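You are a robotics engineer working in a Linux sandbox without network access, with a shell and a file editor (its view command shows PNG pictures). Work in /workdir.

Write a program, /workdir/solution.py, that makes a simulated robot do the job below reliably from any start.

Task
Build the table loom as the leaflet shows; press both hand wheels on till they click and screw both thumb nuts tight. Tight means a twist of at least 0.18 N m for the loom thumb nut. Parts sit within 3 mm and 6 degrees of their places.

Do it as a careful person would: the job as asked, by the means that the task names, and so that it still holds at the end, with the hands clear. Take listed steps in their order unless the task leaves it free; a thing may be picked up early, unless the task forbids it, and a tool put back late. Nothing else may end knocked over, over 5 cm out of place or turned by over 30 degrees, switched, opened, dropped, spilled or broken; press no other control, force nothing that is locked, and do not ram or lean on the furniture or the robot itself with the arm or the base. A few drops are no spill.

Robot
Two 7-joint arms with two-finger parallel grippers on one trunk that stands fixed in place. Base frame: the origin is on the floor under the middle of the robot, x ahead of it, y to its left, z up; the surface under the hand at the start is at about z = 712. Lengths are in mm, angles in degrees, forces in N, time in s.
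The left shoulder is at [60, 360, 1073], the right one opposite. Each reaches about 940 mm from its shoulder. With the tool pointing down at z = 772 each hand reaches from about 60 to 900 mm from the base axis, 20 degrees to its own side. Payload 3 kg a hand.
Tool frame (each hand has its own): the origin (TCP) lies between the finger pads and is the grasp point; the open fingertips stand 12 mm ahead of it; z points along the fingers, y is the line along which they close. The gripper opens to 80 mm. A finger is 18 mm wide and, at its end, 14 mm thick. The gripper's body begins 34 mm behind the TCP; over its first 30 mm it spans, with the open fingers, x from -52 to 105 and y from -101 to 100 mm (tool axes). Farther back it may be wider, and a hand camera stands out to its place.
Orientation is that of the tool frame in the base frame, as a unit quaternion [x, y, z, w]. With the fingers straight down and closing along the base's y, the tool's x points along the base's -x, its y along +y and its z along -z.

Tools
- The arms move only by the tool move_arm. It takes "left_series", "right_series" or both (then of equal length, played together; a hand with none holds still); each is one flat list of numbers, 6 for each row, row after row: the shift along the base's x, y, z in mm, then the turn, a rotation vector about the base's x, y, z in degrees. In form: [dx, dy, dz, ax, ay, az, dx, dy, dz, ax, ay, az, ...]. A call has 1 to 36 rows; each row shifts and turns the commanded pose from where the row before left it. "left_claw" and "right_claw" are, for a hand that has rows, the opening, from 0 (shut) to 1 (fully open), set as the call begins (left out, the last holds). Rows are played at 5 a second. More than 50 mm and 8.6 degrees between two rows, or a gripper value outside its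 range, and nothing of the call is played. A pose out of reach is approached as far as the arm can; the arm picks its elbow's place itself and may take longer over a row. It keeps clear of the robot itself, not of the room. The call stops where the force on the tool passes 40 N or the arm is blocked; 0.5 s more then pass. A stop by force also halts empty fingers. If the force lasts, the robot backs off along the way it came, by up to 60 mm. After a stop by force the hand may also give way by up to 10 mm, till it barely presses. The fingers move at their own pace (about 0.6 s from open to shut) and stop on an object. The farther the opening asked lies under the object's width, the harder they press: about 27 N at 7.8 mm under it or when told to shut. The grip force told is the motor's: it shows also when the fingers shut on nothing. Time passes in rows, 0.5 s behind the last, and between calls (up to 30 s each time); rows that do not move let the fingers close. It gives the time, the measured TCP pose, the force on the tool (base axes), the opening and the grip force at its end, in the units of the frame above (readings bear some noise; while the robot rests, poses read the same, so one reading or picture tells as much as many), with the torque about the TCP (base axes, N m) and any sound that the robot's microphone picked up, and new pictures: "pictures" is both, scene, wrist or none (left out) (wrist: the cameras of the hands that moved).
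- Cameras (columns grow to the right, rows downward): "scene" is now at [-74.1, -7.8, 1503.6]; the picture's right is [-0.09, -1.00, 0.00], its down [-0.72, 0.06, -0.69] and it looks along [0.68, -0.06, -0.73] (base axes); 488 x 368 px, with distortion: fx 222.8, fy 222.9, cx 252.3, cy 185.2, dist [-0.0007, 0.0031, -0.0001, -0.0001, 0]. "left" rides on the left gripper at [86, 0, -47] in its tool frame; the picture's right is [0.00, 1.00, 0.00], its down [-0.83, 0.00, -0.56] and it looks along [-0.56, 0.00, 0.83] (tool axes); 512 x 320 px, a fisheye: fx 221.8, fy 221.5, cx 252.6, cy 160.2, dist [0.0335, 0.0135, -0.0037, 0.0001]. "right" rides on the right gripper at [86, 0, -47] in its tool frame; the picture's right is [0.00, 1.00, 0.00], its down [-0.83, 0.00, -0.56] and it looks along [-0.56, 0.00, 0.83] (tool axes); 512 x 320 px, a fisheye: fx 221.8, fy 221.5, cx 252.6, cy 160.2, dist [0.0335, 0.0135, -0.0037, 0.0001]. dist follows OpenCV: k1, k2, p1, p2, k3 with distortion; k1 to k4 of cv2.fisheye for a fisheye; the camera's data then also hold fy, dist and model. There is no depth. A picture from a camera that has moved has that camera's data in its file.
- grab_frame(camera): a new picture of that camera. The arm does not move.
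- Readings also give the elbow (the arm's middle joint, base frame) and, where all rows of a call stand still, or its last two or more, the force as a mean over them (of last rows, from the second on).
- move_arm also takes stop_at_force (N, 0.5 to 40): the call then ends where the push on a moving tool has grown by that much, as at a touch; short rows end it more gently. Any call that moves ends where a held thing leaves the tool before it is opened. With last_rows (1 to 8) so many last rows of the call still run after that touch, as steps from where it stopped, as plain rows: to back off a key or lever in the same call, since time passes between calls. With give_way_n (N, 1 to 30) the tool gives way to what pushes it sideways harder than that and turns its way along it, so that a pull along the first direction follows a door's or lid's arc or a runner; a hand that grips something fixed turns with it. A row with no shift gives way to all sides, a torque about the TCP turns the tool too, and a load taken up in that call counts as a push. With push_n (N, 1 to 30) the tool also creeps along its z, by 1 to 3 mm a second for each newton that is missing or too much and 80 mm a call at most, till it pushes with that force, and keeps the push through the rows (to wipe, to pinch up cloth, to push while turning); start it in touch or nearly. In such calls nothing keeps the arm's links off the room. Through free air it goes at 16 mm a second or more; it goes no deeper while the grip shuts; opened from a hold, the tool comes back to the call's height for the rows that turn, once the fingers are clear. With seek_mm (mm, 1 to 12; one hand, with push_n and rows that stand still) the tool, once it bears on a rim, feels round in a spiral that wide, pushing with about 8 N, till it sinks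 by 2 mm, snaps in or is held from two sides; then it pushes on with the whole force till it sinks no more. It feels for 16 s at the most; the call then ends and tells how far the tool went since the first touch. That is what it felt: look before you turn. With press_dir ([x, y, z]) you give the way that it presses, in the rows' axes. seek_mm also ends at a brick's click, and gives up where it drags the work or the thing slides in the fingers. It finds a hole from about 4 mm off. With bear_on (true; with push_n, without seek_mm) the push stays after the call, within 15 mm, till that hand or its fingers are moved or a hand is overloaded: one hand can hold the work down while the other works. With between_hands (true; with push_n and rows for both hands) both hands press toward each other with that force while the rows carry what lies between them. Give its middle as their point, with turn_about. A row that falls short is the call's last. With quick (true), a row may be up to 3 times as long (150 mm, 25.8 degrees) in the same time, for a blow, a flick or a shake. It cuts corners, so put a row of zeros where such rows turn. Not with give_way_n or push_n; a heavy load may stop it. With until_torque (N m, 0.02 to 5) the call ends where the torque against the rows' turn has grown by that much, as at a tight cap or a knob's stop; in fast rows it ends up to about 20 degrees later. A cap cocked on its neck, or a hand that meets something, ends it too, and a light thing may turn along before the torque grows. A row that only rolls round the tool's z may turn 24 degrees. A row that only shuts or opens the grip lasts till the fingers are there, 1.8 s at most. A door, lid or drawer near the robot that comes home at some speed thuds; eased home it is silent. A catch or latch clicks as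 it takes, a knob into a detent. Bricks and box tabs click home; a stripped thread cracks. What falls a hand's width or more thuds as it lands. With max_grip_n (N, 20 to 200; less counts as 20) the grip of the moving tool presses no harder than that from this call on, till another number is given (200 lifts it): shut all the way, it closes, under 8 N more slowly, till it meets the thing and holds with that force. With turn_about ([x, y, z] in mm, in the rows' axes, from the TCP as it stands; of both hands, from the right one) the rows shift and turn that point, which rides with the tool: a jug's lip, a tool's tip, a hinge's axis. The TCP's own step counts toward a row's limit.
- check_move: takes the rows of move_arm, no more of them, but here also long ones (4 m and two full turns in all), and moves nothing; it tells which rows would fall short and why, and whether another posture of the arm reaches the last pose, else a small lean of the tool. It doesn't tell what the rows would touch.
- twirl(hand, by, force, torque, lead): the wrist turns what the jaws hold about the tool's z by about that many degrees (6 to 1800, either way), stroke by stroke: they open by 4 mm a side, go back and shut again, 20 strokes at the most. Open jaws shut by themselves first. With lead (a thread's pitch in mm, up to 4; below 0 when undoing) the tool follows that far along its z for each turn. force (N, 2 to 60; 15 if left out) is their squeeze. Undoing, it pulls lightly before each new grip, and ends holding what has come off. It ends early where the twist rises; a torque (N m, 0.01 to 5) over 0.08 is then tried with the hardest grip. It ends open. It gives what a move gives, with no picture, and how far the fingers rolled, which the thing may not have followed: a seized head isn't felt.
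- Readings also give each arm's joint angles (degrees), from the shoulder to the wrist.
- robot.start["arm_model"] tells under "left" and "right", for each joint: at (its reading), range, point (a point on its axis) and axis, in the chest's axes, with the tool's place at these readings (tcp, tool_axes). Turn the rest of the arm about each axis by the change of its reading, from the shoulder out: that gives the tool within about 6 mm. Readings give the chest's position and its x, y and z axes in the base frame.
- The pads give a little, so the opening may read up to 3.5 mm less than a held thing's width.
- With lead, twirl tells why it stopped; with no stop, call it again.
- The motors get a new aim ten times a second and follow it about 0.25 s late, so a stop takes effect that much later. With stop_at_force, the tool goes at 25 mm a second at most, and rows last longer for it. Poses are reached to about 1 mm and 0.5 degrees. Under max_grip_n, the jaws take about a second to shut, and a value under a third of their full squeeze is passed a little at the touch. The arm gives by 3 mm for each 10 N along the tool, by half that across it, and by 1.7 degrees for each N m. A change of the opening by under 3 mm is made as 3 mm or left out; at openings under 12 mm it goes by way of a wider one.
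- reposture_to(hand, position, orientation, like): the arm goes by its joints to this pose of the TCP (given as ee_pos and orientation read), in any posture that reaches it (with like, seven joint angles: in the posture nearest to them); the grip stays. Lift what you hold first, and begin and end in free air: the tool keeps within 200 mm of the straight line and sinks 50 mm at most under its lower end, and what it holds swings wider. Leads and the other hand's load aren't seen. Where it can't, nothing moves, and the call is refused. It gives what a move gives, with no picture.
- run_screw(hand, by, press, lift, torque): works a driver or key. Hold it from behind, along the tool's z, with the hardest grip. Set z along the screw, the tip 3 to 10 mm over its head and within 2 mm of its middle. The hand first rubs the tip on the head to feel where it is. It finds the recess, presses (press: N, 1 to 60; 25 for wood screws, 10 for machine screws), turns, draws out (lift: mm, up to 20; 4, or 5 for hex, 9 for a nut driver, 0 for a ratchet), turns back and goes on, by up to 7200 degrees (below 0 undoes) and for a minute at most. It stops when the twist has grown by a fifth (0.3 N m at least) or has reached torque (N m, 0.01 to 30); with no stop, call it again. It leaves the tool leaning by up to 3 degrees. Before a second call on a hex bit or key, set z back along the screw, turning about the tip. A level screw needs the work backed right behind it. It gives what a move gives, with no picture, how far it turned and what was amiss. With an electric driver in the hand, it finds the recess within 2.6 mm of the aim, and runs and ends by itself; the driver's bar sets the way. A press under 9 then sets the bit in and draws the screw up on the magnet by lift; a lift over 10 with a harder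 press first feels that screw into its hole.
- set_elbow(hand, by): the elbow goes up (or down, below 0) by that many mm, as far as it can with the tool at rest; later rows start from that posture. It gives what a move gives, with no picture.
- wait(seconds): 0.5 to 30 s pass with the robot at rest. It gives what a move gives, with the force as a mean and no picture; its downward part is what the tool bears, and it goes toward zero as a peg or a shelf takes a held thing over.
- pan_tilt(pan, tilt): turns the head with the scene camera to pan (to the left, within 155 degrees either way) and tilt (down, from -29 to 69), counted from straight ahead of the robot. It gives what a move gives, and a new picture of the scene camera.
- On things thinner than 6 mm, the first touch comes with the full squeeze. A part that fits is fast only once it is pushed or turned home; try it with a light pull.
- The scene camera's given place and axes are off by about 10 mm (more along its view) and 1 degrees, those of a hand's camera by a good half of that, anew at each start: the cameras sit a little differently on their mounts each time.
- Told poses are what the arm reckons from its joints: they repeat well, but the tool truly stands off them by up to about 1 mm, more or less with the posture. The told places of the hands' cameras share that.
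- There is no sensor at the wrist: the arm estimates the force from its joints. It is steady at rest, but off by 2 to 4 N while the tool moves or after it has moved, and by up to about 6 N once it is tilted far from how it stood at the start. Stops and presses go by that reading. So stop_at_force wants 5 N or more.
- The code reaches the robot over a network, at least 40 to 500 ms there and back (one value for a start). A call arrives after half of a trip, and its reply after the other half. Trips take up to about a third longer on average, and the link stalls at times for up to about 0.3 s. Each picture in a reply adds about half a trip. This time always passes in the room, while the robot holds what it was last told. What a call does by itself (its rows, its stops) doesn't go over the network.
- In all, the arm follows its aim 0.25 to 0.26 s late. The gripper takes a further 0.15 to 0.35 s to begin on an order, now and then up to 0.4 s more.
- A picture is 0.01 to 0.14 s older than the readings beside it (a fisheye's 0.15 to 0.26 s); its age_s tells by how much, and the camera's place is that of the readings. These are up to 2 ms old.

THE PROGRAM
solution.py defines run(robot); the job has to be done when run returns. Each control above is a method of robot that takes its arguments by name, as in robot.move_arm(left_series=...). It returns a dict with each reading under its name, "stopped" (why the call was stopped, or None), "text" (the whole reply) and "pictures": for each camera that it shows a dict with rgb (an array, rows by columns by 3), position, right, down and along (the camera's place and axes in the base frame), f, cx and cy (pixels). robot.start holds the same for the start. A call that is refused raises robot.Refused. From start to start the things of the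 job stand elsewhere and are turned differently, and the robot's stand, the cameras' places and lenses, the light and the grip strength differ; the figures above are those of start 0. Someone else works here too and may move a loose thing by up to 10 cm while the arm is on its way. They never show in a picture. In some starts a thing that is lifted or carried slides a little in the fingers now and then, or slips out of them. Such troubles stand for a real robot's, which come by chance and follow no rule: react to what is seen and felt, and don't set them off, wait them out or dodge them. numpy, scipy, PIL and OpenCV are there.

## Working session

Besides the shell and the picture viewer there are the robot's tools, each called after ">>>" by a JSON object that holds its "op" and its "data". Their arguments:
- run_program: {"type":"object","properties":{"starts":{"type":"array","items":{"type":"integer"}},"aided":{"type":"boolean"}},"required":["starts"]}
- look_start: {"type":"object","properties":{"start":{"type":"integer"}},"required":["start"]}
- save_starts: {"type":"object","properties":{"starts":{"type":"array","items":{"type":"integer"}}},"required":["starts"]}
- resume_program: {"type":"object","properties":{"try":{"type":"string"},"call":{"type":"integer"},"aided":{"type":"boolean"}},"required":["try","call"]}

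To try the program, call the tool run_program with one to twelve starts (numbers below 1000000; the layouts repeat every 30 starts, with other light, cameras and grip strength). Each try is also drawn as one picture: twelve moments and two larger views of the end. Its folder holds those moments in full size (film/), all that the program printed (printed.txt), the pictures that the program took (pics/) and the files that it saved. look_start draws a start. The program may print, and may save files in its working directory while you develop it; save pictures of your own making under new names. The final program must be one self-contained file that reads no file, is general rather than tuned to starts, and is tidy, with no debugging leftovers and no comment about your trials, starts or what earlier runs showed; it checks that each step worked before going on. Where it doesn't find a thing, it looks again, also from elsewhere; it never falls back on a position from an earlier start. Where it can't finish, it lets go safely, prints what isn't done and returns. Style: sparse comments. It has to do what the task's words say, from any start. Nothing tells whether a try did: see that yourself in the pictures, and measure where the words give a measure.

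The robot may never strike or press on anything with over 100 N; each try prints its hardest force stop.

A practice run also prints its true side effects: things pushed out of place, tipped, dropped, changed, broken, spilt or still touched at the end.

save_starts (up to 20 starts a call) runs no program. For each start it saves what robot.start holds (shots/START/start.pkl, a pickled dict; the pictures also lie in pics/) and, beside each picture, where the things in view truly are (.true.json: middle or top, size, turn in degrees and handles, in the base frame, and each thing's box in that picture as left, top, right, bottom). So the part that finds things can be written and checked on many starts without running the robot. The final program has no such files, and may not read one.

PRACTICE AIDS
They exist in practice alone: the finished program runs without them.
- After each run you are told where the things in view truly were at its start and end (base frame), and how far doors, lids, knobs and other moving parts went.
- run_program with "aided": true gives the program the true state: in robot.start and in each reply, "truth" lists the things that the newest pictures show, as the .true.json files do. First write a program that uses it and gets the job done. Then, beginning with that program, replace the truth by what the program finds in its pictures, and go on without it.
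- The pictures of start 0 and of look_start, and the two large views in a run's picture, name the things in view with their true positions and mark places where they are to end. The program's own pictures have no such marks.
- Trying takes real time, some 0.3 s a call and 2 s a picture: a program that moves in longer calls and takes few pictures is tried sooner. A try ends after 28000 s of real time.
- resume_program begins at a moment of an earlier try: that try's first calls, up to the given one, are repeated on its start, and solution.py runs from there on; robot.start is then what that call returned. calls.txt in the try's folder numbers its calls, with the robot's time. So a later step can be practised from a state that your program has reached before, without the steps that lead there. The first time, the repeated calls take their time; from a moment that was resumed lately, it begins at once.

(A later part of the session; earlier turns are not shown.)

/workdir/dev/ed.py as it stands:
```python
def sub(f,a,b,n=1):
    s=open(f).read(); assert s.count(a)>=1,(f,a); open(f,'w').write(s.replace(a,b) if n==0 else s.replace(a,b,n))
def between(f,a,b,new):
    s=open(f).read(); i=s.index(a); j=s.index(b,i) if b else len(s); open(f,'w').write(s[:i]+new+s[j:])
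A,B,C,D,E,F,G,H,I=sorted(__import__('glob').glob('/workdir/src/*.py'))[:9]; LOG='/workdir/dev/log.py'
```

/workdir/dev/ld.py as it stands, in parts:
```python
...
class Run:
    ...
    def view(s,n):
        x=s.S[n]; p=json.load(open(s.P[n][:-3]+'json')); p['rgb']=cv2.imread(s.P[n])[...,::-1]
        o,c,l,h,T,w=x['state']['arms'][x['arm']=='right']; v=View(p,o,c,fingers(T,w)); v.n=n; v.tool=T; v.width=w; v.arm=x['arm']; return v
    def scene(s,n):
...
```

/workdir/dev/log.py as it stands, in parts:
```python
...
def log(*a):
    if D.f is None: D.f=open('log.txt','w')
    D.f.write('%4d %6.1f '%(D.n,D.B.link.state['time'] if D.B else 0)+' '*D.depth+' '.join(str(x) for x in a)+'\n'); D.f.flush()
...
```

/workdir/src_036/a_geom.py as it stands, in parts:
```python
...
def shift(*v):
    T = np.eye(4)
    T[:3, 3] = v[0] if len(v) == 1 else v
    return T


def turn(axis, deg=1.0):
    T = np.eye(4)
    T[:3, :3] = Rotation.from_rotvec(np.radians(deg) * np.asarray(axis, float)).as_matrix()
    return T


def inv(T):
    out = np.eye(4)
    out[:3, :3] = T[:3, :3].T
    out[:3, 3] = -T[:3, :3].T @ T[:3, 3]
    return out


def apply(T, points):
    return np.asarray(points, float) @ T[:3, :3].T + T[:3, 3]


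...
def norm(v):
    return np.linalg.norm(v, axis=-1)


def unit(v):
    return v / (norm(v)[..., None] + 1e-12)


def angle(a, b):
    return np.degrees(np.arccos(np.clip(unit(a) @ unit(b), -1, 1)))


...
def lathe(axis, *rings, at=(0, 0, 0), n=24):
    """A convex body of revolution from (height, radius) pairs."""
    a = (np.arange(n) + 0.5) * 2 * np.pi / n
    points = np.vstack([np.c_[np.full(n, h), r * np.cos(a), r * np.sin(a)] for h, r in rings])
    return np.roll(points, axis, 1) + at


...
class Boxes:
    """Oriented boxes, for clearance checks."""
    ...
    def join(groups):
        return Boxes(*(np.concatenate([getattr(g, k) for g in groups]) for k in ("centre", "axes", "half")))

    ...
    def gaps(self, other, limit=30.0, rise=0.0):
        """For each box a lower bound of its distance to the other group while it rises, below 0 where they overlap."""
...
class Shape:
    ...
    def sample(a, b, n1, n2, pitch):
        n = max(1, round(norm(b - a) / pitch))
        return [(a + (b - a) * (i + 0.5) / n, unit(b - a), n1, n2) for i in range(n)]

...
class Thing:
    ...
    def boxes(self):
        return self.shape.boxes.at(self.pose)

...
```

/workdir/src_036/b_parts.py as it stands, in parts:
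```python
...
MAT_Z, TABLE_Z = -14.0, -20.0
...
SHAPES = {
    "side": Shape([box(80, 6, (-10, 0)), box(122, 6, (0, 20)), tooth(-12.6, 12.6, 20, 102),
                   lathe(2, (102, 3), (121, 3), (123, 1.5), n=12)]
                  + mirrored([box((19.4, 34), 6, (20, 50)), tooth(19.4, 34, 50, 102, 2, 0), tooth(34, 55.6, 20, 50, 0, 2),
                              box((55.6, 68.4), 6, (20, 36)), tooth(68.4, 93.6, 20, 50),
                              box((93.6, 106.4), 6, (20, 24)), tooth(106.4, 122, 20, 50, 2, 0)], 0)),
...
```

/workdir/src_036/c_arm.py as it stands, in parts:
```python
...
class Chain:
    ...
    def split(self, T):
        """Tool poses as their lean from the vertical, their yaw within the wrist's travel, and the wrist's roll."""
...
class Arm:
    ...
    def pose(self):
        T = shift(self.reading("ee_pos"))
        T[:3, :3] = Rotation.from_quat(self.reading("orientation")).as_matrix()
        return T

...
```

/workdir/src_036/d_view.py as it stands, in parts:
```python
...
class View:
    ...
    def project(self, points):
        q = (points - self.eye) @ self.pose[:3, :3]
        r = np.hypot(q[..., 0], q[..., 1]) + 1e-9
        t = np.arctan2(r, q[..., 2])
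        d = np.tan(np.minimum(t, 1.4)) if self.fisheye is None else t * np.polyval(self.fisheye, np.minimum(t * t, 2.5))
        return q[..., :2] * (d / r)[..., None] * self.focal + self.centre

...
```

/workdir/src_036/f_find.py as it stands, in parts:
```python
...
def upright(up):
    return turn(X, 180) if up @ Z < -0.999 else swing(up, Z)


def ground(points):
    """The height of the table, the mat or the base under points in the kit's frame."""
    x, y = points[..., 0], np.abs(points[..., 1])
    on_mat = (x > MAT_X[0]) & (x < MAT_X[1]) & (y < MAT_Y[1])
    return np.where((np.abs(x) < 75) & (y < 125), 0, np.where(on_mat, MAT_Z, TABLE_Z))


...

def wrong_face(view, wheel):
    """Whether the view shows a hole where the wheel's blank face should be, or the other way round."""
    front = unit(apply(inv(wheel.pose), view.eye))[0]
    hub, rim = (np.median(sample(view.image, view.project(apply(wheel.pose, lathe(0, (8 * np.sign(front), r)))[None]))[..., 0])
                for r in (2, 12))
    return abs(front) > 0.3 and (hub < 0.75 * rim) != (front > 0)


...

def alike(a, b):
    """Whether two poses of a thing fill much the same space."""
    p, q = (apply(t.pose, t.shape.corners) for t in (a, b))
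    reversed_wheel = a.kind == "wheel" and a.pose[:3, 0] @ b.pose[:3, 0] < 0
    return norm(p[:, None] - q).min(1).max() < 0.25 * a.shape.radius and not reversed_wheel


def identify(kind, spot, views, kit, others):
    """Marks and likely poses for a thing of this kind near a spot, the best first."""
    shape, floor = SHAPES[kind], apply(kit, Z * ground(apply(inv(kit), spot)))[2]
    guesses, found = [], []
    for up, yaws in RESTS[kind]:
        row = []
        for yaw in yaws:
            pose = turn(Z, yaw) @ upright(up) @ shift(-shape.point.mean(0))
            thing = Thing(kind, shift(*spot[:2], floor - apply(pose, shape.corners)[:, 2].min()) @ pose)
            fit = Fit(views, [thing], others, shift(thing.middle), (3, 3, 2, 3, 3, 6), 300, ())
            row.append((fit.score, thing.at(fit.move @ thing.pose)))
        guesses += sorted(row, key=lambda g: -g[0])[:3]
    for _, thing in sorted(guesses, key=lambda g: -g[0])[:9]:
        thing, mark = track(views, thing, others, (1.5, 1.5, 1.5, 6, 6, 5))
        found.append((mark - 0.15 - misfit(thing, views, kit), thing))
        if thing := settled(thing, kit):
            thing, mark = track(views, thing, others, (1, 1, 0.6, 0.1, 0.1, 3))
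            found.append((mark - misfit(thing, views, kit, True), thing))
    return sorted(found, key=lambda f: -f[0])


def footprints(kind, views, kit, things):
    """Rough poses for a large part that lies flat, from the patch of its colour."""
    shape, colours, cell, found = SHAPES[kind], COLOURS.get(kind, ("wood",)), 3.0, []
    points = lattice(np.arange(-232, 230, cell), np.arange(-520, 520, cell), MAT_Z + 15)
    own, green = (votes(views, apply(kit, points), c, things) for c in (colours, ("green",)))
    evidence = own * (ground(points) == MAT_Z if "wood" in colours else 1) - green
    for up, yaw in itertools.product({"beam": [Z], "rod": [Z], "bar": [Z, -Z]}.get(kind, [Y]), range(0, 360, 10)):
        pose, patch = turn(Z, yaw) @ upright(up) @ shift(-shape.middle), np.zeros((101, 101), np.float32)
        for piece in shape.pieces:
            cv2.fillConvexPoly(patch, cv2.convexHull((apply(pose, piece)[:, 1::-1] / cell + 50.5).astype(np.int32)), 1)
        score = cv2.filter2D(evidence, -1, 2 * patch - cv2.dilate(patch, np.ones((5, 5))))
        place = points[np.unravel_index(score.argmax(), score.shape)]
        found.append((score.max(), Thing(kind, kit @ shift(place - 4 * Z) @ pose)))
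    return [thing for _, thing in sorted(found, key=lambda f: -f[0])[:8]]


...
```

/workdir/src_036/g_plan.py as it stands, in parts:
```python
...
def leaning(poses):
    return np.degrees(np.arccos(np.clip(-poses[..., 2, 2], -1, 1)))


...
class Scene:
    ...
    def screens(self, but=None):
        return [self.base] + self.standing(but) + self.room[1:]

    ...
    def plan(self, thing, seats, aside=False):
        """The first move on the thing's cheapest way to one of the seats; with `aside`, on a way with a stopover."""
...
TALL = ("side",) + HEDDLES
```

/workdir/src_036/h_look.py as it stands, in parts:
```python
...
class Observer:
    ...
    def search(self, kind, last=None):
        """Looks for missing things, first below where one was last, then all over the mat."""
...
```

View /workdir/tmp/a.png

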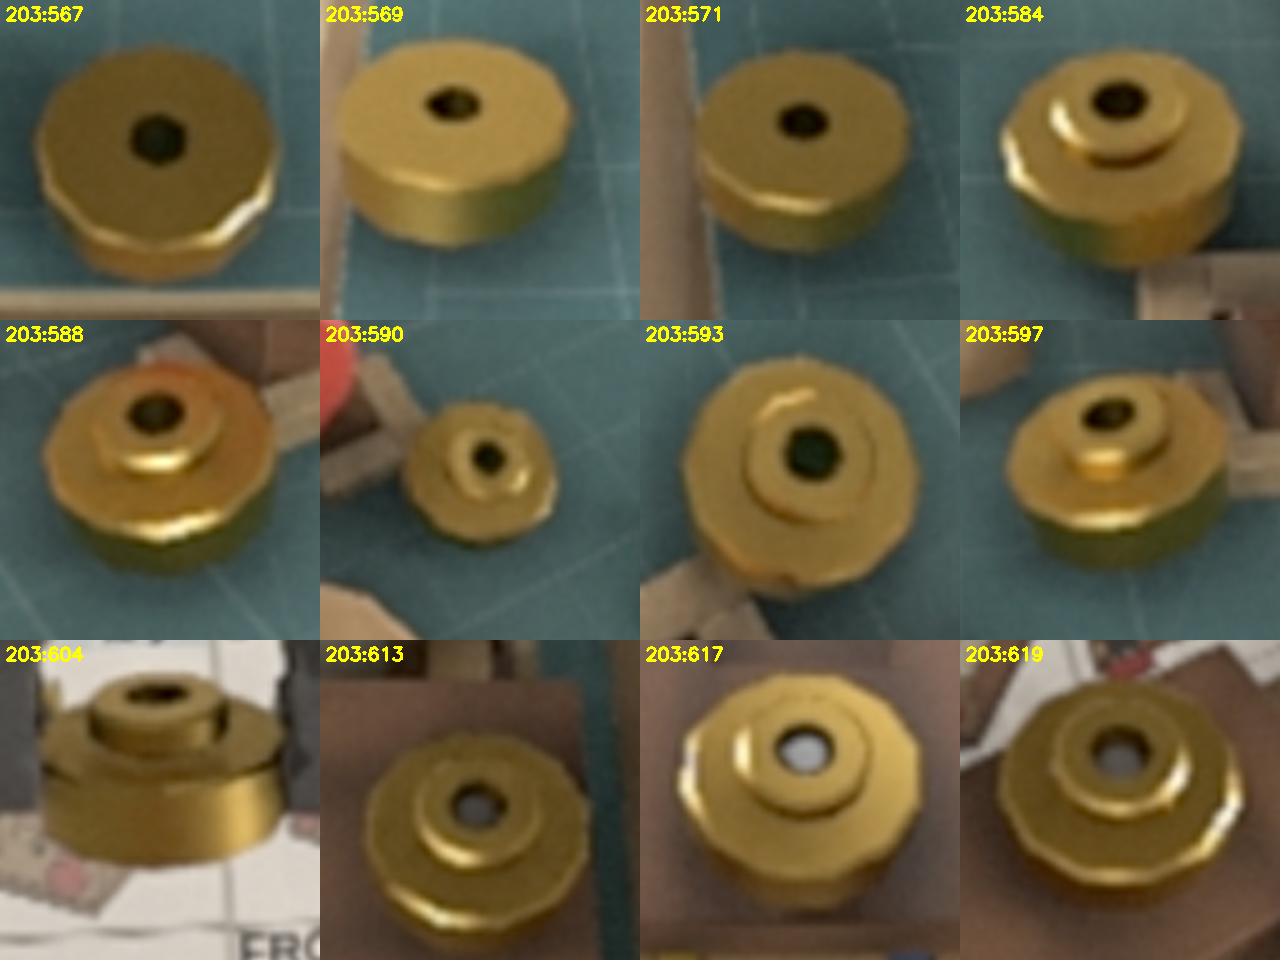

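```bash
cd /workdir && export OMP_NUM_THREADS=1 OPENBLAS_NUM_THREADS=1; cat > dev/t37.py <<'EOF'
exec(open('/workdir/dev/ld.py').read())
import re
def rough(v,t):
    P=np.array([lathe(2,(6.5,r),n=24) for r in np.arange(5.5,9.6,1.0)])
    g=np.log(sample(v.image,v.project(apply(t.pose,P)),cv2.INTER_CUBIC)[...,:2].sum(-1)+10)
    A=np.c_[P.reshape(-1,3)]; res=g.ravel()-A@np.linalg.lstsq(A,g.ravel(),rcond=None)[0]
    return res.std(), np.ptp(g,axis=0).mean(), np.percentile(np.ptp(g,axis=0),80)
for f in sorted(glob.glob('runs/036*/log.txt')):
    d=f.split('/')[1]; R=Run(d); out=[]
    for l in open(f):
        m=re.search(r'identify \((.*?)\) nut\[(.*?)\]',l)
        if not m: continue
        ns=[int(x[1:]) for x in m[1].split(',')]; sc=R.scene(ns[-1]); V=[R.view(n) for n in ns]
        spot=apply(sc.kit,np.array(m[2].split(),float))
        if spot[2]>760 or len(out)>6: continue
        oth=[t for t in sc.screens() if norm(t.middle-spot)>10]
        F=identify('nut',spot,V,sc.kit,oth)
        up=[(k,t) for k,t in F if t.pose[2,2]>0.5][:1]; dn=[k for k,t in F if t.pose[2,2]<-0.5][:1]
        if not up: continue
        out.append('%s up %.2f dn %.2f '%(ns[-1],up[0][0],(dn+[0])[0])+' '.join('%.2f/%.2f/%.2f'%rough(v,up[0][1]) for v in V))
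    for o in out: print(d[-3:],o)
EOF
python3 dev/t37.py
```

```text
200 34 up 0.89 dn 0.71 0.02/0.05/0.06 0.30/0.31/0.40 0.27/0.11/0.12
200 26 up 1.00 dn 0.23 0.06/0.13/0.15 0.21/0.32/0.42 0.18/0.22/0.34
201 26 up 0.58 dn 0.49 0.02/0.03/0.03 0.04/0.09/0.14 0.19/0.19/0.30
201 34 up 0.48 dn 0.29 0.03/0.07/0.12 0.39/0.49/0.84 0.24/0.27/0.40
201 482 up 1.52 dn 1.02 0.05/0.08/0.12 0.02/0.03/0.04
201 579 up 1.33 dn 1.07 0.01/0.02/0.02 0.04/0.09/0.14
202 34 up 0.91 dn 0.78 0.01/0.03/0.04 0.57/0.67/1.13 0.29/0.22/0.34
202 24 up 0.46 dn 0.79 0.06/0.08/0.06 0.46/0.61/0.96 0.23/0.14/0.19
203 20 up 0.71 dn 0.71 0.05/0.07/0.07 0.23/0.07/0.11 0.41/0.46/0.78
203 22 up 0.97 dn 0.83 0.22/0.34/0.72 0.16/0.26/0.41 0.25/0.30/0.64
203 569 up 1.57 dn 1.08 0.02/0.04/0.05 0.01/0.02/0.02
203 581 up 1.58 dn 1.31 0.19/0.24/0.19 0.26/0.39/0.56
203 588 up 1.21 dn 1.22 0.31/0.50/0.77 0.28/0.45/0.97
203 590 up 1.33 dn 1.24 0.34/0.53/0.90 0.31/0.50/1.02 0.13/0.24/0.32
203 593 up 1.38 dn 1.22 0.35/0.52/0.82 0.29/0.47/1.01 0.13/0.23/0.32 0.13/0.25/0.38
204 24 up 0.76 dn 1.06 0.01/0.03/0.04 0.15/0.27/0.50 0.06/0.12/0.18
204 32 up 0.92 dn 0.71 0.11/0.20/0.34 0.02/0.06/0.07 0.02/0.04/0.06
204 570 up 1.58 dn 1.06 0.09/0.12/0.27 0.02/0.04/0.05
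204 664 up 1.59 dn 1.01 0.01/0.03/0.04 0.04/0.05/0.07
205 28 up 0.52 dn 0.31 0.01/0.02/0.03 0.49/0.28/0.13 0.56/0.56/1.06
205 34 up 0.67 dn 0.60 0.33/0.34/0.64 0.34/0.46/0.91 0.09/0.12/0.17
205 490 up 1.58 dn 0.73 0.02/0.03/0.04 0.01/0.04/0.06
205 588 up 1.48 dn 1.07 0.01/0.06/0.08 0.01/0.03/0.04
206 34 up 0.94 dn 1.08 0.02/0.03/0.04 0.16/0.28/0.58 0.28/0.40/0.78
206 34 up 1.16 dn 0.92 0.02/0.03/0.05 0.01/0.03/0.04 0.24/0.37/0.72
206 437 up 1.63 dn 1.13 0.04/0.06/0.08 0.02/0.04/0.05
206 536 up 1.45 dn 0.93 0.02/0.05/0.06 0.03/0.06/0.08
207 28 up 0.88 dn 0.70 0.02/0.04/0.06 0.12/0.06/0.06 0.15/0.27/0.51
207 34 up 0.64 dn 0.39 0.33/0.29/0.18 0.11/0.15/0.21 0.10/0.09/0.21
207 67 up 1.32 dn 0.84 0.04/0.08/0.10 0.04/0.08/0.16
207 78 up 1.34 dn 0.86 0.02/0.03/0.06 0.02/0.04/0.05
207 78 up 1.08 dn 0.42 0.03/0.04/0.06 0.03/0.04/0.06
207 682 up 1.47 dn 0.97 0.11/0.08/0.12 0.03/0.07/0.08
207 776 up 1.52 dn 0.97 0.03/0.06/0.09 0.02/0.06/0.09
208 13 up 0.97 dn 0.69 0.02/0.03/0.03 0.55/0.49/0.90 0.02/0.06/0.08
208 34 up 1.01 dn 0.87 0.02/0.03/0.03 0.30/0.44/0.59 0.37/0.21/0.36
208 5 up 0.70 dn 0.59 0.26/0.40/0.58
208 48 up 1.62 dn 1.11 0.02/0.08/0.11 0.01/0.02/0.02
208 529 up 1.55 dn 0.73 0.02/0.06/0.08 0.02/0.06/0.08
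209 35 up 1.06 dn 0.90 0.02/0.03/0.05 0.16/0.25/0.34 0.15/0.11/0.14
209 24 up 0.85 dn 0.79 0.42/0.42/0.80 0.02/0.04/0.05 0.20/0.41/0.69
209 413 up 1.61 dn 1.10 0.03/0.04/0.05 0.01/0.03/0.04
209 508 up 1.49 dn 0.96 0.01/0.03/0.04 0.02/0.04/0.05
210 34 up 0.90 dn 0.91 0.01/0.03/0.03 0.47/0.50/0.88 0.70/0.20/0.18
210 20 up 1.11 dn 0.88 0.01/0.02/0.03 0.01/0.03/0.04 0.50/0.48/0.70
210 517 up 1.52 dn 0.97 0.15/0.11/0.15 0.02/0.04/0.05
210 615 up 1.59 dn 1.03 0.02/0.03/0.03 0.02/0.04/0.05
211 24 up 0.92 dn 0.68 0.44/0.40/0.55 0.02/0.03/0.04 0.06/0.10/0.14
211 28 up 1.04 dn 0.85 0.39/0.49/0.75 0.37/0.27/0.24 0.02/0.03/0.05
211 443 up 1.62 dn 1.08 0.03/0.06/0.08 0.07/0.14/0.21
211 538 up 1.60 dn 1.04 0.02/0.04/0.05 0.03/0.06/0.08
```

```bash
cd /workdir && cat > dev/t38.py <<'EOF'
import glob,re,sys
for f in sorted(glob.glob('runs/0*_start*/log.txt')):
    if int(f[5:8])<20 or int(f[5:8]) in (22,25,26,28,29,30,31,35): continue
    L=open(f).read().split('\n'); t0=None
    for i,l in enumerate(L):
        m=re.search(r'^\s*(\d+)\s+(\S+)\s+grasp ([a-z ]+)\[(.*?)\]',l)
        if m: kind=m[3]; p0=m[4]; t0=None
        m=re.search(r'^\s*(\d+)\s+(\S+)\s+(put|set_down) ',l)
        if m and t0 is None: t0=float(m[2]); n0=int(m[1])
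        if 'left the tool' in l:
            n,t=l.split()[:2]; s=[x for x in L[i:i+12] if ' search ' in x][:1]; d=[x for x in L[i:i+90] if 'inspect ->' in x and kind in x][:1]
            f2=lambda s:[round(float(x)) for x in s.split()]
            print(f[5:8],f[14:-8],kind,'dt',None if t0 is None else (round(float(t)-t0,1),int(n)-n0),f2(p0)[:2],'->',f2(re.search(r'\[(.*?)\]',s[0])[1]) if s else '', '=>',*( [f2(x) for x in re.findall(r'\[(.*?)\]',d[0])[:2]] if d else []))
EOF
python3 dev/t38.py | tr -d ',' ; grep -h -A1 "w 2[345]\.. touch\|w 2[345]\.[0-9] $" runs/03[246]*/log.txt | grep -c "lower"; for f in runs/03[246]*/log.txt; do awk '/carry/{k=$4} /lower ->/{if(k~/^nut/)printf "%s ", $8}' $f; done
```

```text
020 12 key dt None [-170 290] -> [-170 291 24] => [-171 290 0] [0 0 1]
020 14 key dt (3.7 2) [-217 166] -> [-140 149 94] => [-120 166 -4] [0 0 1]
020 14 bar dt (2.0 1) [-172 30] -> [-173 30 144] =>
021 39 key dt (4.6 2) [150 26] -> [-20 -144 62] => [-29 -81 9] [0 1 0]
021 41 side dt (1.9 1) [-51 285] -> [-302 -431 232] =>
024 64 shuttle dt (5.2 2) [-170 -338] -> [-85 -168 154] => [-92 -182 -5] [0 0 1]
024 66 key dt (2.9 2) [-170 -85] -> [-96 -89 100] => [-104 -55 -5] [0 1 0]
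024 66 nut dt None [-187 -170] -> [-187 -170 18] => [-188 -170 -8] [0 0 1]
024 69 nut dt (1.6 1) [-89 -339] -> [-78 -206 73] => [-83 -256 -8] [0 0 1]
024 74 nut dt (1.3 1) [-199 -211] -> [-201 -211 78] => [-167 -219 -11] [0 0 1]
027 123 nut dt (264.7 124) [-94 -367] ->  =>
027 123 nut dt (772.2 447) [-94 -367] ->  =>
027 127 key dt None [-170 -100] -> [-170 -100 24] => [-170 -100 0] [0 0 1]
027 127 key dt (1.3 1) [-170 -100] -> [-170 -101 99] => [-152 -110 -5] [0 1 0]
027 127 rod dt (0.6 1) [20 -345] -> [20 -344 21] => [19 -346 -3] [0 0 1]
027 130 key dt (4.7 2) [-146 308] -> [-178 287 32] => [-171 299 -5] [0 1 0]
027 131 key dt (5.2 2) [118 88] -> [-170 -310 62] =>
027 131 key dt None [-78 243] -> [-78 243 24] => [-79 242 -1] [0 0 1]
027 132 key dt (6.4 3) [-111 94] -> [-155 -310 34] => [-116 138 -1] [0 0 1]
027 132 beam dt (1.6 1) [12 -235] -> [12 -235 54] => [12 -234 0] [0 0 1]
027 134 beam dt (1.3 1) [12 -235] -> [12 -235 54] => [13 -236 -1] [0 0 1]
027 134 wheel dt (1.3 1) [-134 -174] -> [-134 -174 106] => [-114 -178 -2] [-1 0 0]
027 134 wheel dt (3.2 2) [-114 -178] -> [-170 -310 53] => [-174 -298 -6] [-1 0 0]
032 150 key dt (1.3 1) [-140 -310] -> [-140 -309 99] => [-136 -314 0] [1 0 0]
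032 150 wheel dt (1.2 1) [-134 -174] -> [-134 -174 91] => [-158 -186 2] [-1 0 0]
032 150 wheel dt (0.7 1) [-170 290] -> [-169 291 33] => [-172 296 5] [0 0 1]
032 150 wheel dt None [-172 296] -> [-173 296 29] => [-165 296 5] [0 0 1]
032 150 wheel dt (3.3 2) [-165 296] -> [-151 251 121] => [-137 249 -4] [-1 0 0]
032 150 wheel dt (3.5 2) [-170 290] -> [-174 291 50] => [-168 289 -4] [-1 0 0]
032 150 wheel dt (1.4 1) [-170 290] -> [-168 289 49] => [-169 289 -3] [-1 0 0]
032 154 shuttle dt (4.5 2) [-170 -338] -> [-115 -226 154] => [-121 -240 3] [0 0 1]
032 157 rod dt (1.2 1) [20 -344] -> [20 -345 84] => [18 -346 -5] [0 0 1]
032 157 nut dt (1.8 1) [-219 -362] -> [-110 -114 112] => [-132 -176 -4] [0 0 1]
032 169 key dt (1.2 1) [-125 -310] -> [-124 -310 54] => [-103 -292 -4] [0 1 0]
032 169 rod dt (3.6 2) [20 -295] -> [12 -146 154] => [17 -175 -5] [0 0 1]
034 185 side dt (1.7 1) [-50 344] -> [-52 344 178] => [-49 434 -2] [0 1 0]
034 188 key dt (4.2 1) [-104 411] -> [-178 286 34] => [-136 270 -1] [0 0 -1]
034 188 wheel dt None [-134 -234] -> [-134 -233 30] => [-148 -236 4] [1 0 0]
034 188 yellow heddle dt (1.9 1) [22 170] -> [22 169 169] => [23 165 25] [0 0 1]
034 194 blue heddle dt None [24 226] -> [25 225 51] => [24 224 26] [0 0 1]
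036 200 bar dt (1.3 1) [-172 30] -> [-173 31 92] => [-173 30 -1] [0 0 -1]
036 201 wheel dt (2.9 2) [-134 -234] -> [-107 -121 105] => [-183 -116 5] [0 0 1]
036 201 rod dt (0.7 1) [20 -344] -> [20 -343 22] => [19 -346 -4] [0 0 1]
036 202 bar dt (1.9 1) [-172 31] -> [-173 31 144] => [-173 30 -1] [0 0 -1]
036 203 wheel dt (1.4 1) [-134 -174] -> [-135 -174 106] => [-125 -175 1] [-1 0 0]
036 203 blue heddle dt (2.2 1) [24 226] -> [25 225 186] => [26 225 24] [0 0 1]
036 203 nut dt (3.2 2) [-193 -226] -> [-86 -129 111] => [-95 -135 -8] [0 0 1]
036 204 beam dt (1.5 1) [12 -235] -> [12 -234 53] => [13 -234 -1] [0 0 1]
036 204 wheel dt (3.8 2) [-135 -234] -> [-101 -99 106] => [-69 -171 -4] [1 0 0]
036 207 nut dt (5.1 3) [-109 1] -> [-170 -310 28] =>
036 207 key dt None [-170 -100] -> [-171 -99 24] => [-171 -100 -1] [0 0 1]
20
0.1 -0.6 -0.2 0.4 -0.0 -0.0 -0.1 -0.6 3.6 4.2 -0.8 0.8 -0.3 -0.2 0.5 4.5 -0.3 0.2 0.1 -0.0 0.1 0.4 -0.3 0.6 -0.4 -0.9 -0.3 -0.4 -0.6 0.4 -1.2 -0.4 5.7 5.3 0.4 -0.9 -0.4 0.2 -0.6 4.0 3.8 4.0 -1.4 0.2 0.5 -0.9 -0.0 -0.8 -0.1 0.1 -0.3 0.2 -0.3 -0.3 5.1 4.8 4.7 4.2 4.1 -0.4 -5.8 -4.9 -6.1 -6.0 -6.5 -5.3 -6.1 -6.5 -5.8 -5.9 -6.1 -6.5 -5.6 -5.6 -6.1 -5.4 -5.8 -5.6 -5.9 -0.1 0.0 0.6 0.4 0.3 0.7 -0.5 0.4 0.2 0.2 0.0 -0.0 -0.1 -0.3 0.1 4.1 -0.5 
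```

```bash
cd /workdir && cat > tmp/e.py <<'EOF'
exec(open('dev/ed.py').read())
between(F,'def wrong_face(','def alike(','''def wrong_face(view, thing):
    """What a pose loses of its mark where a wheel's hole or a nut's hub is seen on the wrong face."""
    eye = unit(apply(inv(thing.pose), view.eye))

    def reds(axis, level, radii):
        rings = apply(thing.pose, np.array([lathe(axis, (level, r)) for r in radii]))
        return np.log(sample(view.image, view.project(rings))[..., 0] + 5)

    if thing.kind == "wheel" and abs(eye[0]) > 0.3:
        hub, rim = np.median(reds(0, 8 * np.sign(eye[0]), (2, 12)), 1)
        return 0.5 * ((hub < rim - 0.27) != (eye[0] > 0))
    if thing.kind == "nut" and eye[2] > 0.4:
        return 0.25 * (np.ptp(reds(2, 6.5, np.arange(5.5, 10)), axis=0).mean() > 0.16)
    return 0


def misfit(thing, views, kit, resting=False):
    """What a pose loses of its mark for reaching into the ground, hovering instead of resting or showing a wrong face."""
    corners = apply(inv(kit) @ thing.pose, thing.shape.corners)
    depth = (np.min([ground(corners + 3 * way) for way in (X, -X, Y, -Y)], 0) - corners[:, 2]).max()
    return 0.15 * np.clip((abs(depth) if resting else depth) - 1.2, 0, 3) + sum(wrong_face(view, thing) for view in views)


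''')
sub(F,'''    shape, floor = SHAPES[kind], apply(kit, Z * ground(apply(inv(kit), spot)))[2]
    guesses, found = [], []
''','''    shape, floor = SHAPES[kind], apply(kit, Z * ground(apply(inv(kit), spot)))[2]
    floor, guesses, found = floor if spot[2] < floor + 25 else spot[2] - 7, [], []
''')
sub(F,'''{"beam": [Z], "rod": [Z], "bar": [Z, -Z]}.get(kind, [Y]), range(0, 360, 10)):
        pose, patch = turn(Z, yaw) @ upright(up)''','''XXX''')
sub(F,'for up, yaw in itertools.product(XXX','''for yaw in range(0, 360, 10):
        pose, patch = turn(Z, yaw) @ upright(Y if kind in TALL else Z)''')
EOF
python3 tmp/e.py; grep -n "def lathe" -A8 src/a_geom.py; export OMP_NUM_THREADS=1 OPENBLAS_NUM_THREADS=1; cat > dev/t37.py <<'EOF'
exec(open('/workdir/dev/ld.py').read())
import re
def rough(v,t):
    rings=apply(t.pose,np.array([lathe(2,(6.5,r)) for r in np.arange(5.5,10)]))
    return np.ptp(np.log(sample(v.image,v.project(rings))[...,0]+5),axis=0).mean()
for f in sorted(glob.glob('runs/%s*/log.txt'%sys.argv[1])):
    d=f.split('/')[1]; R=Run(d); out=[]
    for l in open(f):
        m=re.search(r'identify \((.*?)\) nut\[(.*?)\]',l)
        if not m: continue
        ns=[int(x[1:]) for x in m[1].split(',')]
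        if ns[-1]<38 or len(out)>8: continue
        sc=R.scene(ns[-1]); V=[R.view(n) for n in ns]
        spot=apply(sc.kit,np.array(m[2].split(),float)); t=min((t for t in sc.parts if t.kind=='nut'),key=lambda t:norm((t.middle-spot)[:2]))
        if norm((t.middle-spot)[:2])<10: spot=t.middle
        oth=[t for t in sc.screens() if t.kind!='nut' or norm(t.middle-spot)>10]
        F=identify('nut',spot,V,sc.kit,oth)
        up=[(k,t) for k,t in F if t.pose[2,2]>0.5][:1]; dn=[k for k,t in F if t.pose[2,2]<-0.5][:1]
        if not up: continue
        out.append('%s up %.2f dn %.2f '%(ns[-1],up[0][0],(dn+[0])[0])+' '.join('%.2f'%rough(v,up[0][1]) for v in V))
    print(d[-3:],' | '.join(out))
EOF
python3 dev/t37.py 036
```

```text
97:def lathe(axis, *rings, at=(0, 0, 0), n=24):
98-    """A convex body of revolution from (height, radius) pairs."""
99-    a = (np.arange(n) + 0.5) * 2 * np.pi / n
100-    points = np.vstack([np.c_[np.full(n, h), r * np.cos(a), r * np.sin(a)] for h, r in rings])
101-    return np.roll(points, axis, 1) + at
102-
103-
104-def mirrored(pieces, axis):
105-    return pieces + [p * np.where(np.arange(3) == axis, -1, 1) for p in pieces]
200 
201 482 up 1.53 dn 1.01 0.08 0.03 | 579 up 1.34 dn 1.08 0.01 0.09
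202 
203 569 up 1.57 dn 1.08 0.03 0.02 | 581 up 1.08 dn 1.31 0.20 0.31 | 588 up 0.73 dn 1.23 0.44 0.41 | 590 up 0.58 dn 1.18 0.47 0.44 0.21 | 593 up 0.39 dn 1.20 0.47 0.42 0.20 0.22 | 619 up 0.89 dn 1.15 0.50 0.49 | 643 up 0.87 dn 1.14 0.52 0.42 | 667 up 0.88 dn 1.16 0.37 0.46 | 691 up 0.93 dn 1.16 0.41 0.43
204 570 up 1.58 dn 1.06 0.11 0.03 | 664 up 1.58 dn 1.01 0.03 0.04
205 490 up 1.61 dn 0.91 0.02 0.03 | 588 up 1.47 dn 1.07 0.06 0.02
206 437 up 1.62 dn 1.12 0.06 0.02 | 536 up 1.45 dn 0.96 0.04 0.05
207 67 up 1.32 dn 0.84 0.07 0.07 | 78 up 1.34 dn 0.86 0.03 0.04 | 78 up 1.08 dn 0.42 0.03 0.03 | 682 up 1.46 dn 0.98 0.07 0.06 | 776 up 1.52 dn 1.00 0.05 0.05
208 48 up 1.62 dn 1.12 0.08 0.01 | 529 up 1.56 dn 1.02 0.06 0.06
209 413 up 1.61 dn 1.10 0.03 0.03 | 508 up 1.50 dn 0.97 0.03 0.03
210 517 up 1.51 dn 0.97 0.09 0.03 | 615 up 1.59 dn 1.02 0.03 0.04
211 443 up 1.61 dn 1.08 0.05 0.14 | 538 up 1.60 dn 1.06 0.03 0.05
```

```bash
cd /workdir && export OMP_NUM_THREADS=1 OPENBLAS_NUM_THREADS=1; cat > dev/t39.py <<'EOF'
# plan chains for fallen things
exec(open('/workdir/dev/ld.py').read())
R=Run('036_start206'); N=sorted(R.S)
def at(word):
    n=[int(l.split()[0]) for l in open(R.d+'/log.txt') if '===== '+word in l][0]; return R.scene([k for k in N if k>=n][0])
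rng=np.random.default_rng(int(sys.argv[1]))
for kind,word,ups in (('nut','far nut',[-Z,X]),('key','near left key',[-Z]),('shuttle','shuttle',[-Z,Y])):
  for up in ups:
    for rep in range(3):
        sc=at(word); seats=[s for s in sc.seats if s.kind==kind and not s.part]
        t=[t for t in sc.parts if t.kind==kind and t not in [s.part for s in sc.seats]][0]
        while 1:
            p=np.array([rng.uniform(-190,-100),rng.uniform(-340,200),MAT_Z]); T=turn(Z,rng.uniform(0,360))@upright(up); t.pose=sc.kit@shift(p-Z*apply(T,t.shape.corners)[:,2].min())@T
            if t.boxes.gaps(Boxes.join([x.boxes for x in sc.screens(t)])).min()>2: break
        out=[]; t.handled=1; t0=time.time()
        for k in range(5):
            m=sc.plan(t,seats[:1] if kind!='key' else seats)
            if not m: out.append('NONE'); break
            out.append('c%.0f w%d l%d/%d '%(m.cost,m.width,leaning(t.pose@m.reach),leaning(sc.kit@m.goal@m.hold))+('SEAT' if m.seat else 't%d'%angle(m.goal[:3,2],Z)))
            if m.seat: break
            t.pose=sc.kit@m.goal; t.handled+=1
        print(kind,up,p[:2].round(),' | '.join(out),'%.0fs'%(time.time()-t0))
EOF
python3 dev/t39.py 0
```

```text
nut [-0. -0. -1.] [-189.   99.] c16 w24 l30/59 t89 | c5 w24 l45/44 SEAT 15s
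nut [-0. -0. -1.] [-135.   54.] c18 w24 l29/59 t89 | c5 w24 l45/44 SEAT 16s
nut [-0. -0. -1.] [-106.  101.] NONE 20s
nut [1. 0. 0.] [-113. -322.] c4 w24 l44/45 SEAT 1s
nut [1. 0. 0.] [-174.  126.] c11 w24 l16/15 t89 | c4 w24 l44/44 SEAT 13s
nut [1. 0. 0.] [-179.   22.] c9 w24 l14/15 t89 | c4 w24 l44/44 SEAT 12sTraceback (most recent call last):
  File "/workdir/dev/t39.py", line 10, in <module>
    sc=at(word); seats=[s for s in sc.seats if s.kind==kind and not s.part]
  File "/workdir/dev/t39.py", line 5, in at
    n=[int(l.split()[0]) for l in open(R.d+'/log.txt') if '===== '+word in l][0]; return R.scene([k for k in N if k>=n][0])
      ~~~~~~~~~~~~~~~~~~~~~~~~~~~~~~~~~~~~~~~~~~~~~~~~~~~~~~~~~~~~~~~~~~~~~~~^^^
IndexError: list index out of range
```

```bash
cd /workdir && export OMP_NUM_THREADS=1 OPENBLAS_NUM_THREADS=1; sed -i "s/'near left key'/'far left key'/; s/(('nut','far nut',\[-Z,X\]),/(/" dev/t39.py; (python3 dev/t39.py 0 > tmp/o0 & python3 dev/t39.py 1 > tmp/o1; wait); cat tmp/o0 tmp/o1
```

```text
key [-0. -0. -1.] [-106.  101.] NONE 9s
key [-0. -0. -1.] [-113. -322.] c22 w18 l38/51 t89 | c6 w18 l30/60 SEAT 7s
key [-0. -0. -1.] [-174.  126.] NONE 16s
shuttle [-0. -0. -1.] [-163. -112.] NONE 6s
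shuttle [-0. -0. -1.] [-179.   22.] NONE 6s
shuttle [-0. -0. -1.] [-135. -133.] NONE 6s
shuttle [0. 1. 0.] [-125.  -56.] c32 w16 l14/15 t89 | c30 w16 l0/0 t89 | c30 w16 l0/0 t89 | c30 w16 l0/0 t89 | c30 w16 l0/0 t89 20s
shuttle [0. 1. 0.] [-158.  -31.] c30 w16 l14/15 t89 | c30 w16 l0/0 t89 | c30 w16 l0/0 t89 | c30 w16 l0/0 t89 | c30 w16 l0/0 t89 19s
shuttle [0. 1. 0.] [-182.  110.] c29 w16 l14/15 t89 | c30 w16 l0/0 t89 | c30 w16 l0/0 t89 | c30 w16 l0/0 t89 | c30 w16 l0/0 t89 19s
key [-0. -0. -1.] [-144.  173.] NONE 18s
key [-0. -0. -1.] [-149. -268.] NONE 8s
key [-0. -0. -1.] [-172. -198.] NONE 8s
shuttle [-0. -0. -1.] [-165.  -78.] NONE 6s
shuttle [-0. -0. -1.] [-120.   -9.] NONE 7s
shuttle [-0. -0. -1.] [-186.  -55.] NONE 6s
shuttle [0. 1. 0.] [-184.    6.] c28 w16 l0/0 t89 | c30 w16 l0/0 t89 | c30 w16 l0/0 t89 | c30 w16 l0/0 t89 | c30 w16 l0/0 t89 19s
shuttle [0. 1. 0.] [-144.  -64.] c33 w16 l29/29 t89 | c30 w16 l0/0 t89 | c30 w16 l0/0 t89 | c30 w16 l0/0 t89 | c30 w16 l0/0 t89 19s
shuttle [0. 1. 0.] [-177.  103.] c29 w16 l15/15 t89 | c30 w16 l0/0 t89 | c30 w16 l0/0 t89 | c30 w16 l0/0 t89 | c30 w16 l0/0 t89 19s
```

```bash
cd /workdir && sed -n '/^class Boxes/,/^class Shape/p' src/a_geom.py; sed -n '/^def tool/,/^def /p' src/a_geom.py
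```

```text
class Boxes:
    """Oriented boxes, for clearance checks."""

    def __init__(self, centre, axes, half):
        self.centre, self.axes, self.half = centre, axes, half

    @staticmethod
    def around(pieces):
        """One box for each piece, but four that make an octagon for a thick round one."""
        rows = []
        for p in pieces:
            centre, half = (p.max(0) + p.min(0)) / 2, (p.max(0) - p.min(0)) / 2
            if len(p) > 40 and half[1] > 10:
                axis = X if np.isclose(half[1], half[2]) else Z
                rows += [(centre, turn(axis, a)[:3, :3], half * (1, 0.42, 1)) for a in range(0, 180, 45)]
            else:
                rows.append((centre, np.eye(3), half))
        return Boxes(*map(np.array, zip(*rows)))

    @staticmethod
    def join(groups):
        return Boxes(*(np.concatenate([getattr(g, k) for g in groups]) for k in ("centre", "axes", "half")))

    def at(self, T):
        return Boxes(apply(T, self.centre), T[:3, :3] @ self.axes, self.half)

    def gaps(self, other, limit=30.0, rise=0.0):
        """For each box a lower bound of its distance to the other group while it rises, below 0 where they overlap."""
        centre = self.centre + rise / 2 * Z
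        reach_a = (np.abs(self.axes) @ self.half[..., None])[..., 0] + rise / 2 * Z
        reach_b = (np.abs(other.axes) @ other.half[..., None])[..., 0]
        i, j = np.nonzero(np.abs(centre[:, 2, None] - other.centre[:, 2]) - reach_a[:, 2, None] < reach_b[:, 2] + limit)
        for k in (1, 0):
            close = np.abs(centre[i, k] - other.centre[j, k]) - reach_a[i, k] - reach_b[j, k] < limit
            i, j = i[close], j[close]
        out = np.full(len(centre), limit)
        if len(i):
            A, B = self.axes[i].transpose(0, 2, 1), other.axes[j].transpose(0, 2, 1)
            mixed = np.hstack([np.cross(A[:, :, None], B[:, None]).reshape(-1, 9, 3), np.cross(A, Z), np.cross(B, Z)])
            ways = np.hstack([A, B, np.where(norm(mixed)[..., None] > 1e-3, unit(mixed), A[:, :1])])
            gap = (np.abs(ways @ (centre[i] - other.centre[j])[..., None]) - np.abs(ways[..., 2:]) * rise / 2
                   - np.abs(ways @ self.axes[i]) @ self.half[i][..., None]
                   - np.abs(ways @ other.axes[j]) @ other.half[j][..., None])
            np.minimum.at(out, i, gap[..., 0].max(1))
        return out


class Shape:
def tool(position, yaw=0.0, lean=0.0):
    """Fingers down, the camera facing `yaw`, then leant so that the fingers point that way."""
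    return shift(position) @ turn(Z, yaw) @ turn(Y, -lean) @ DOWN


def span(r):
```

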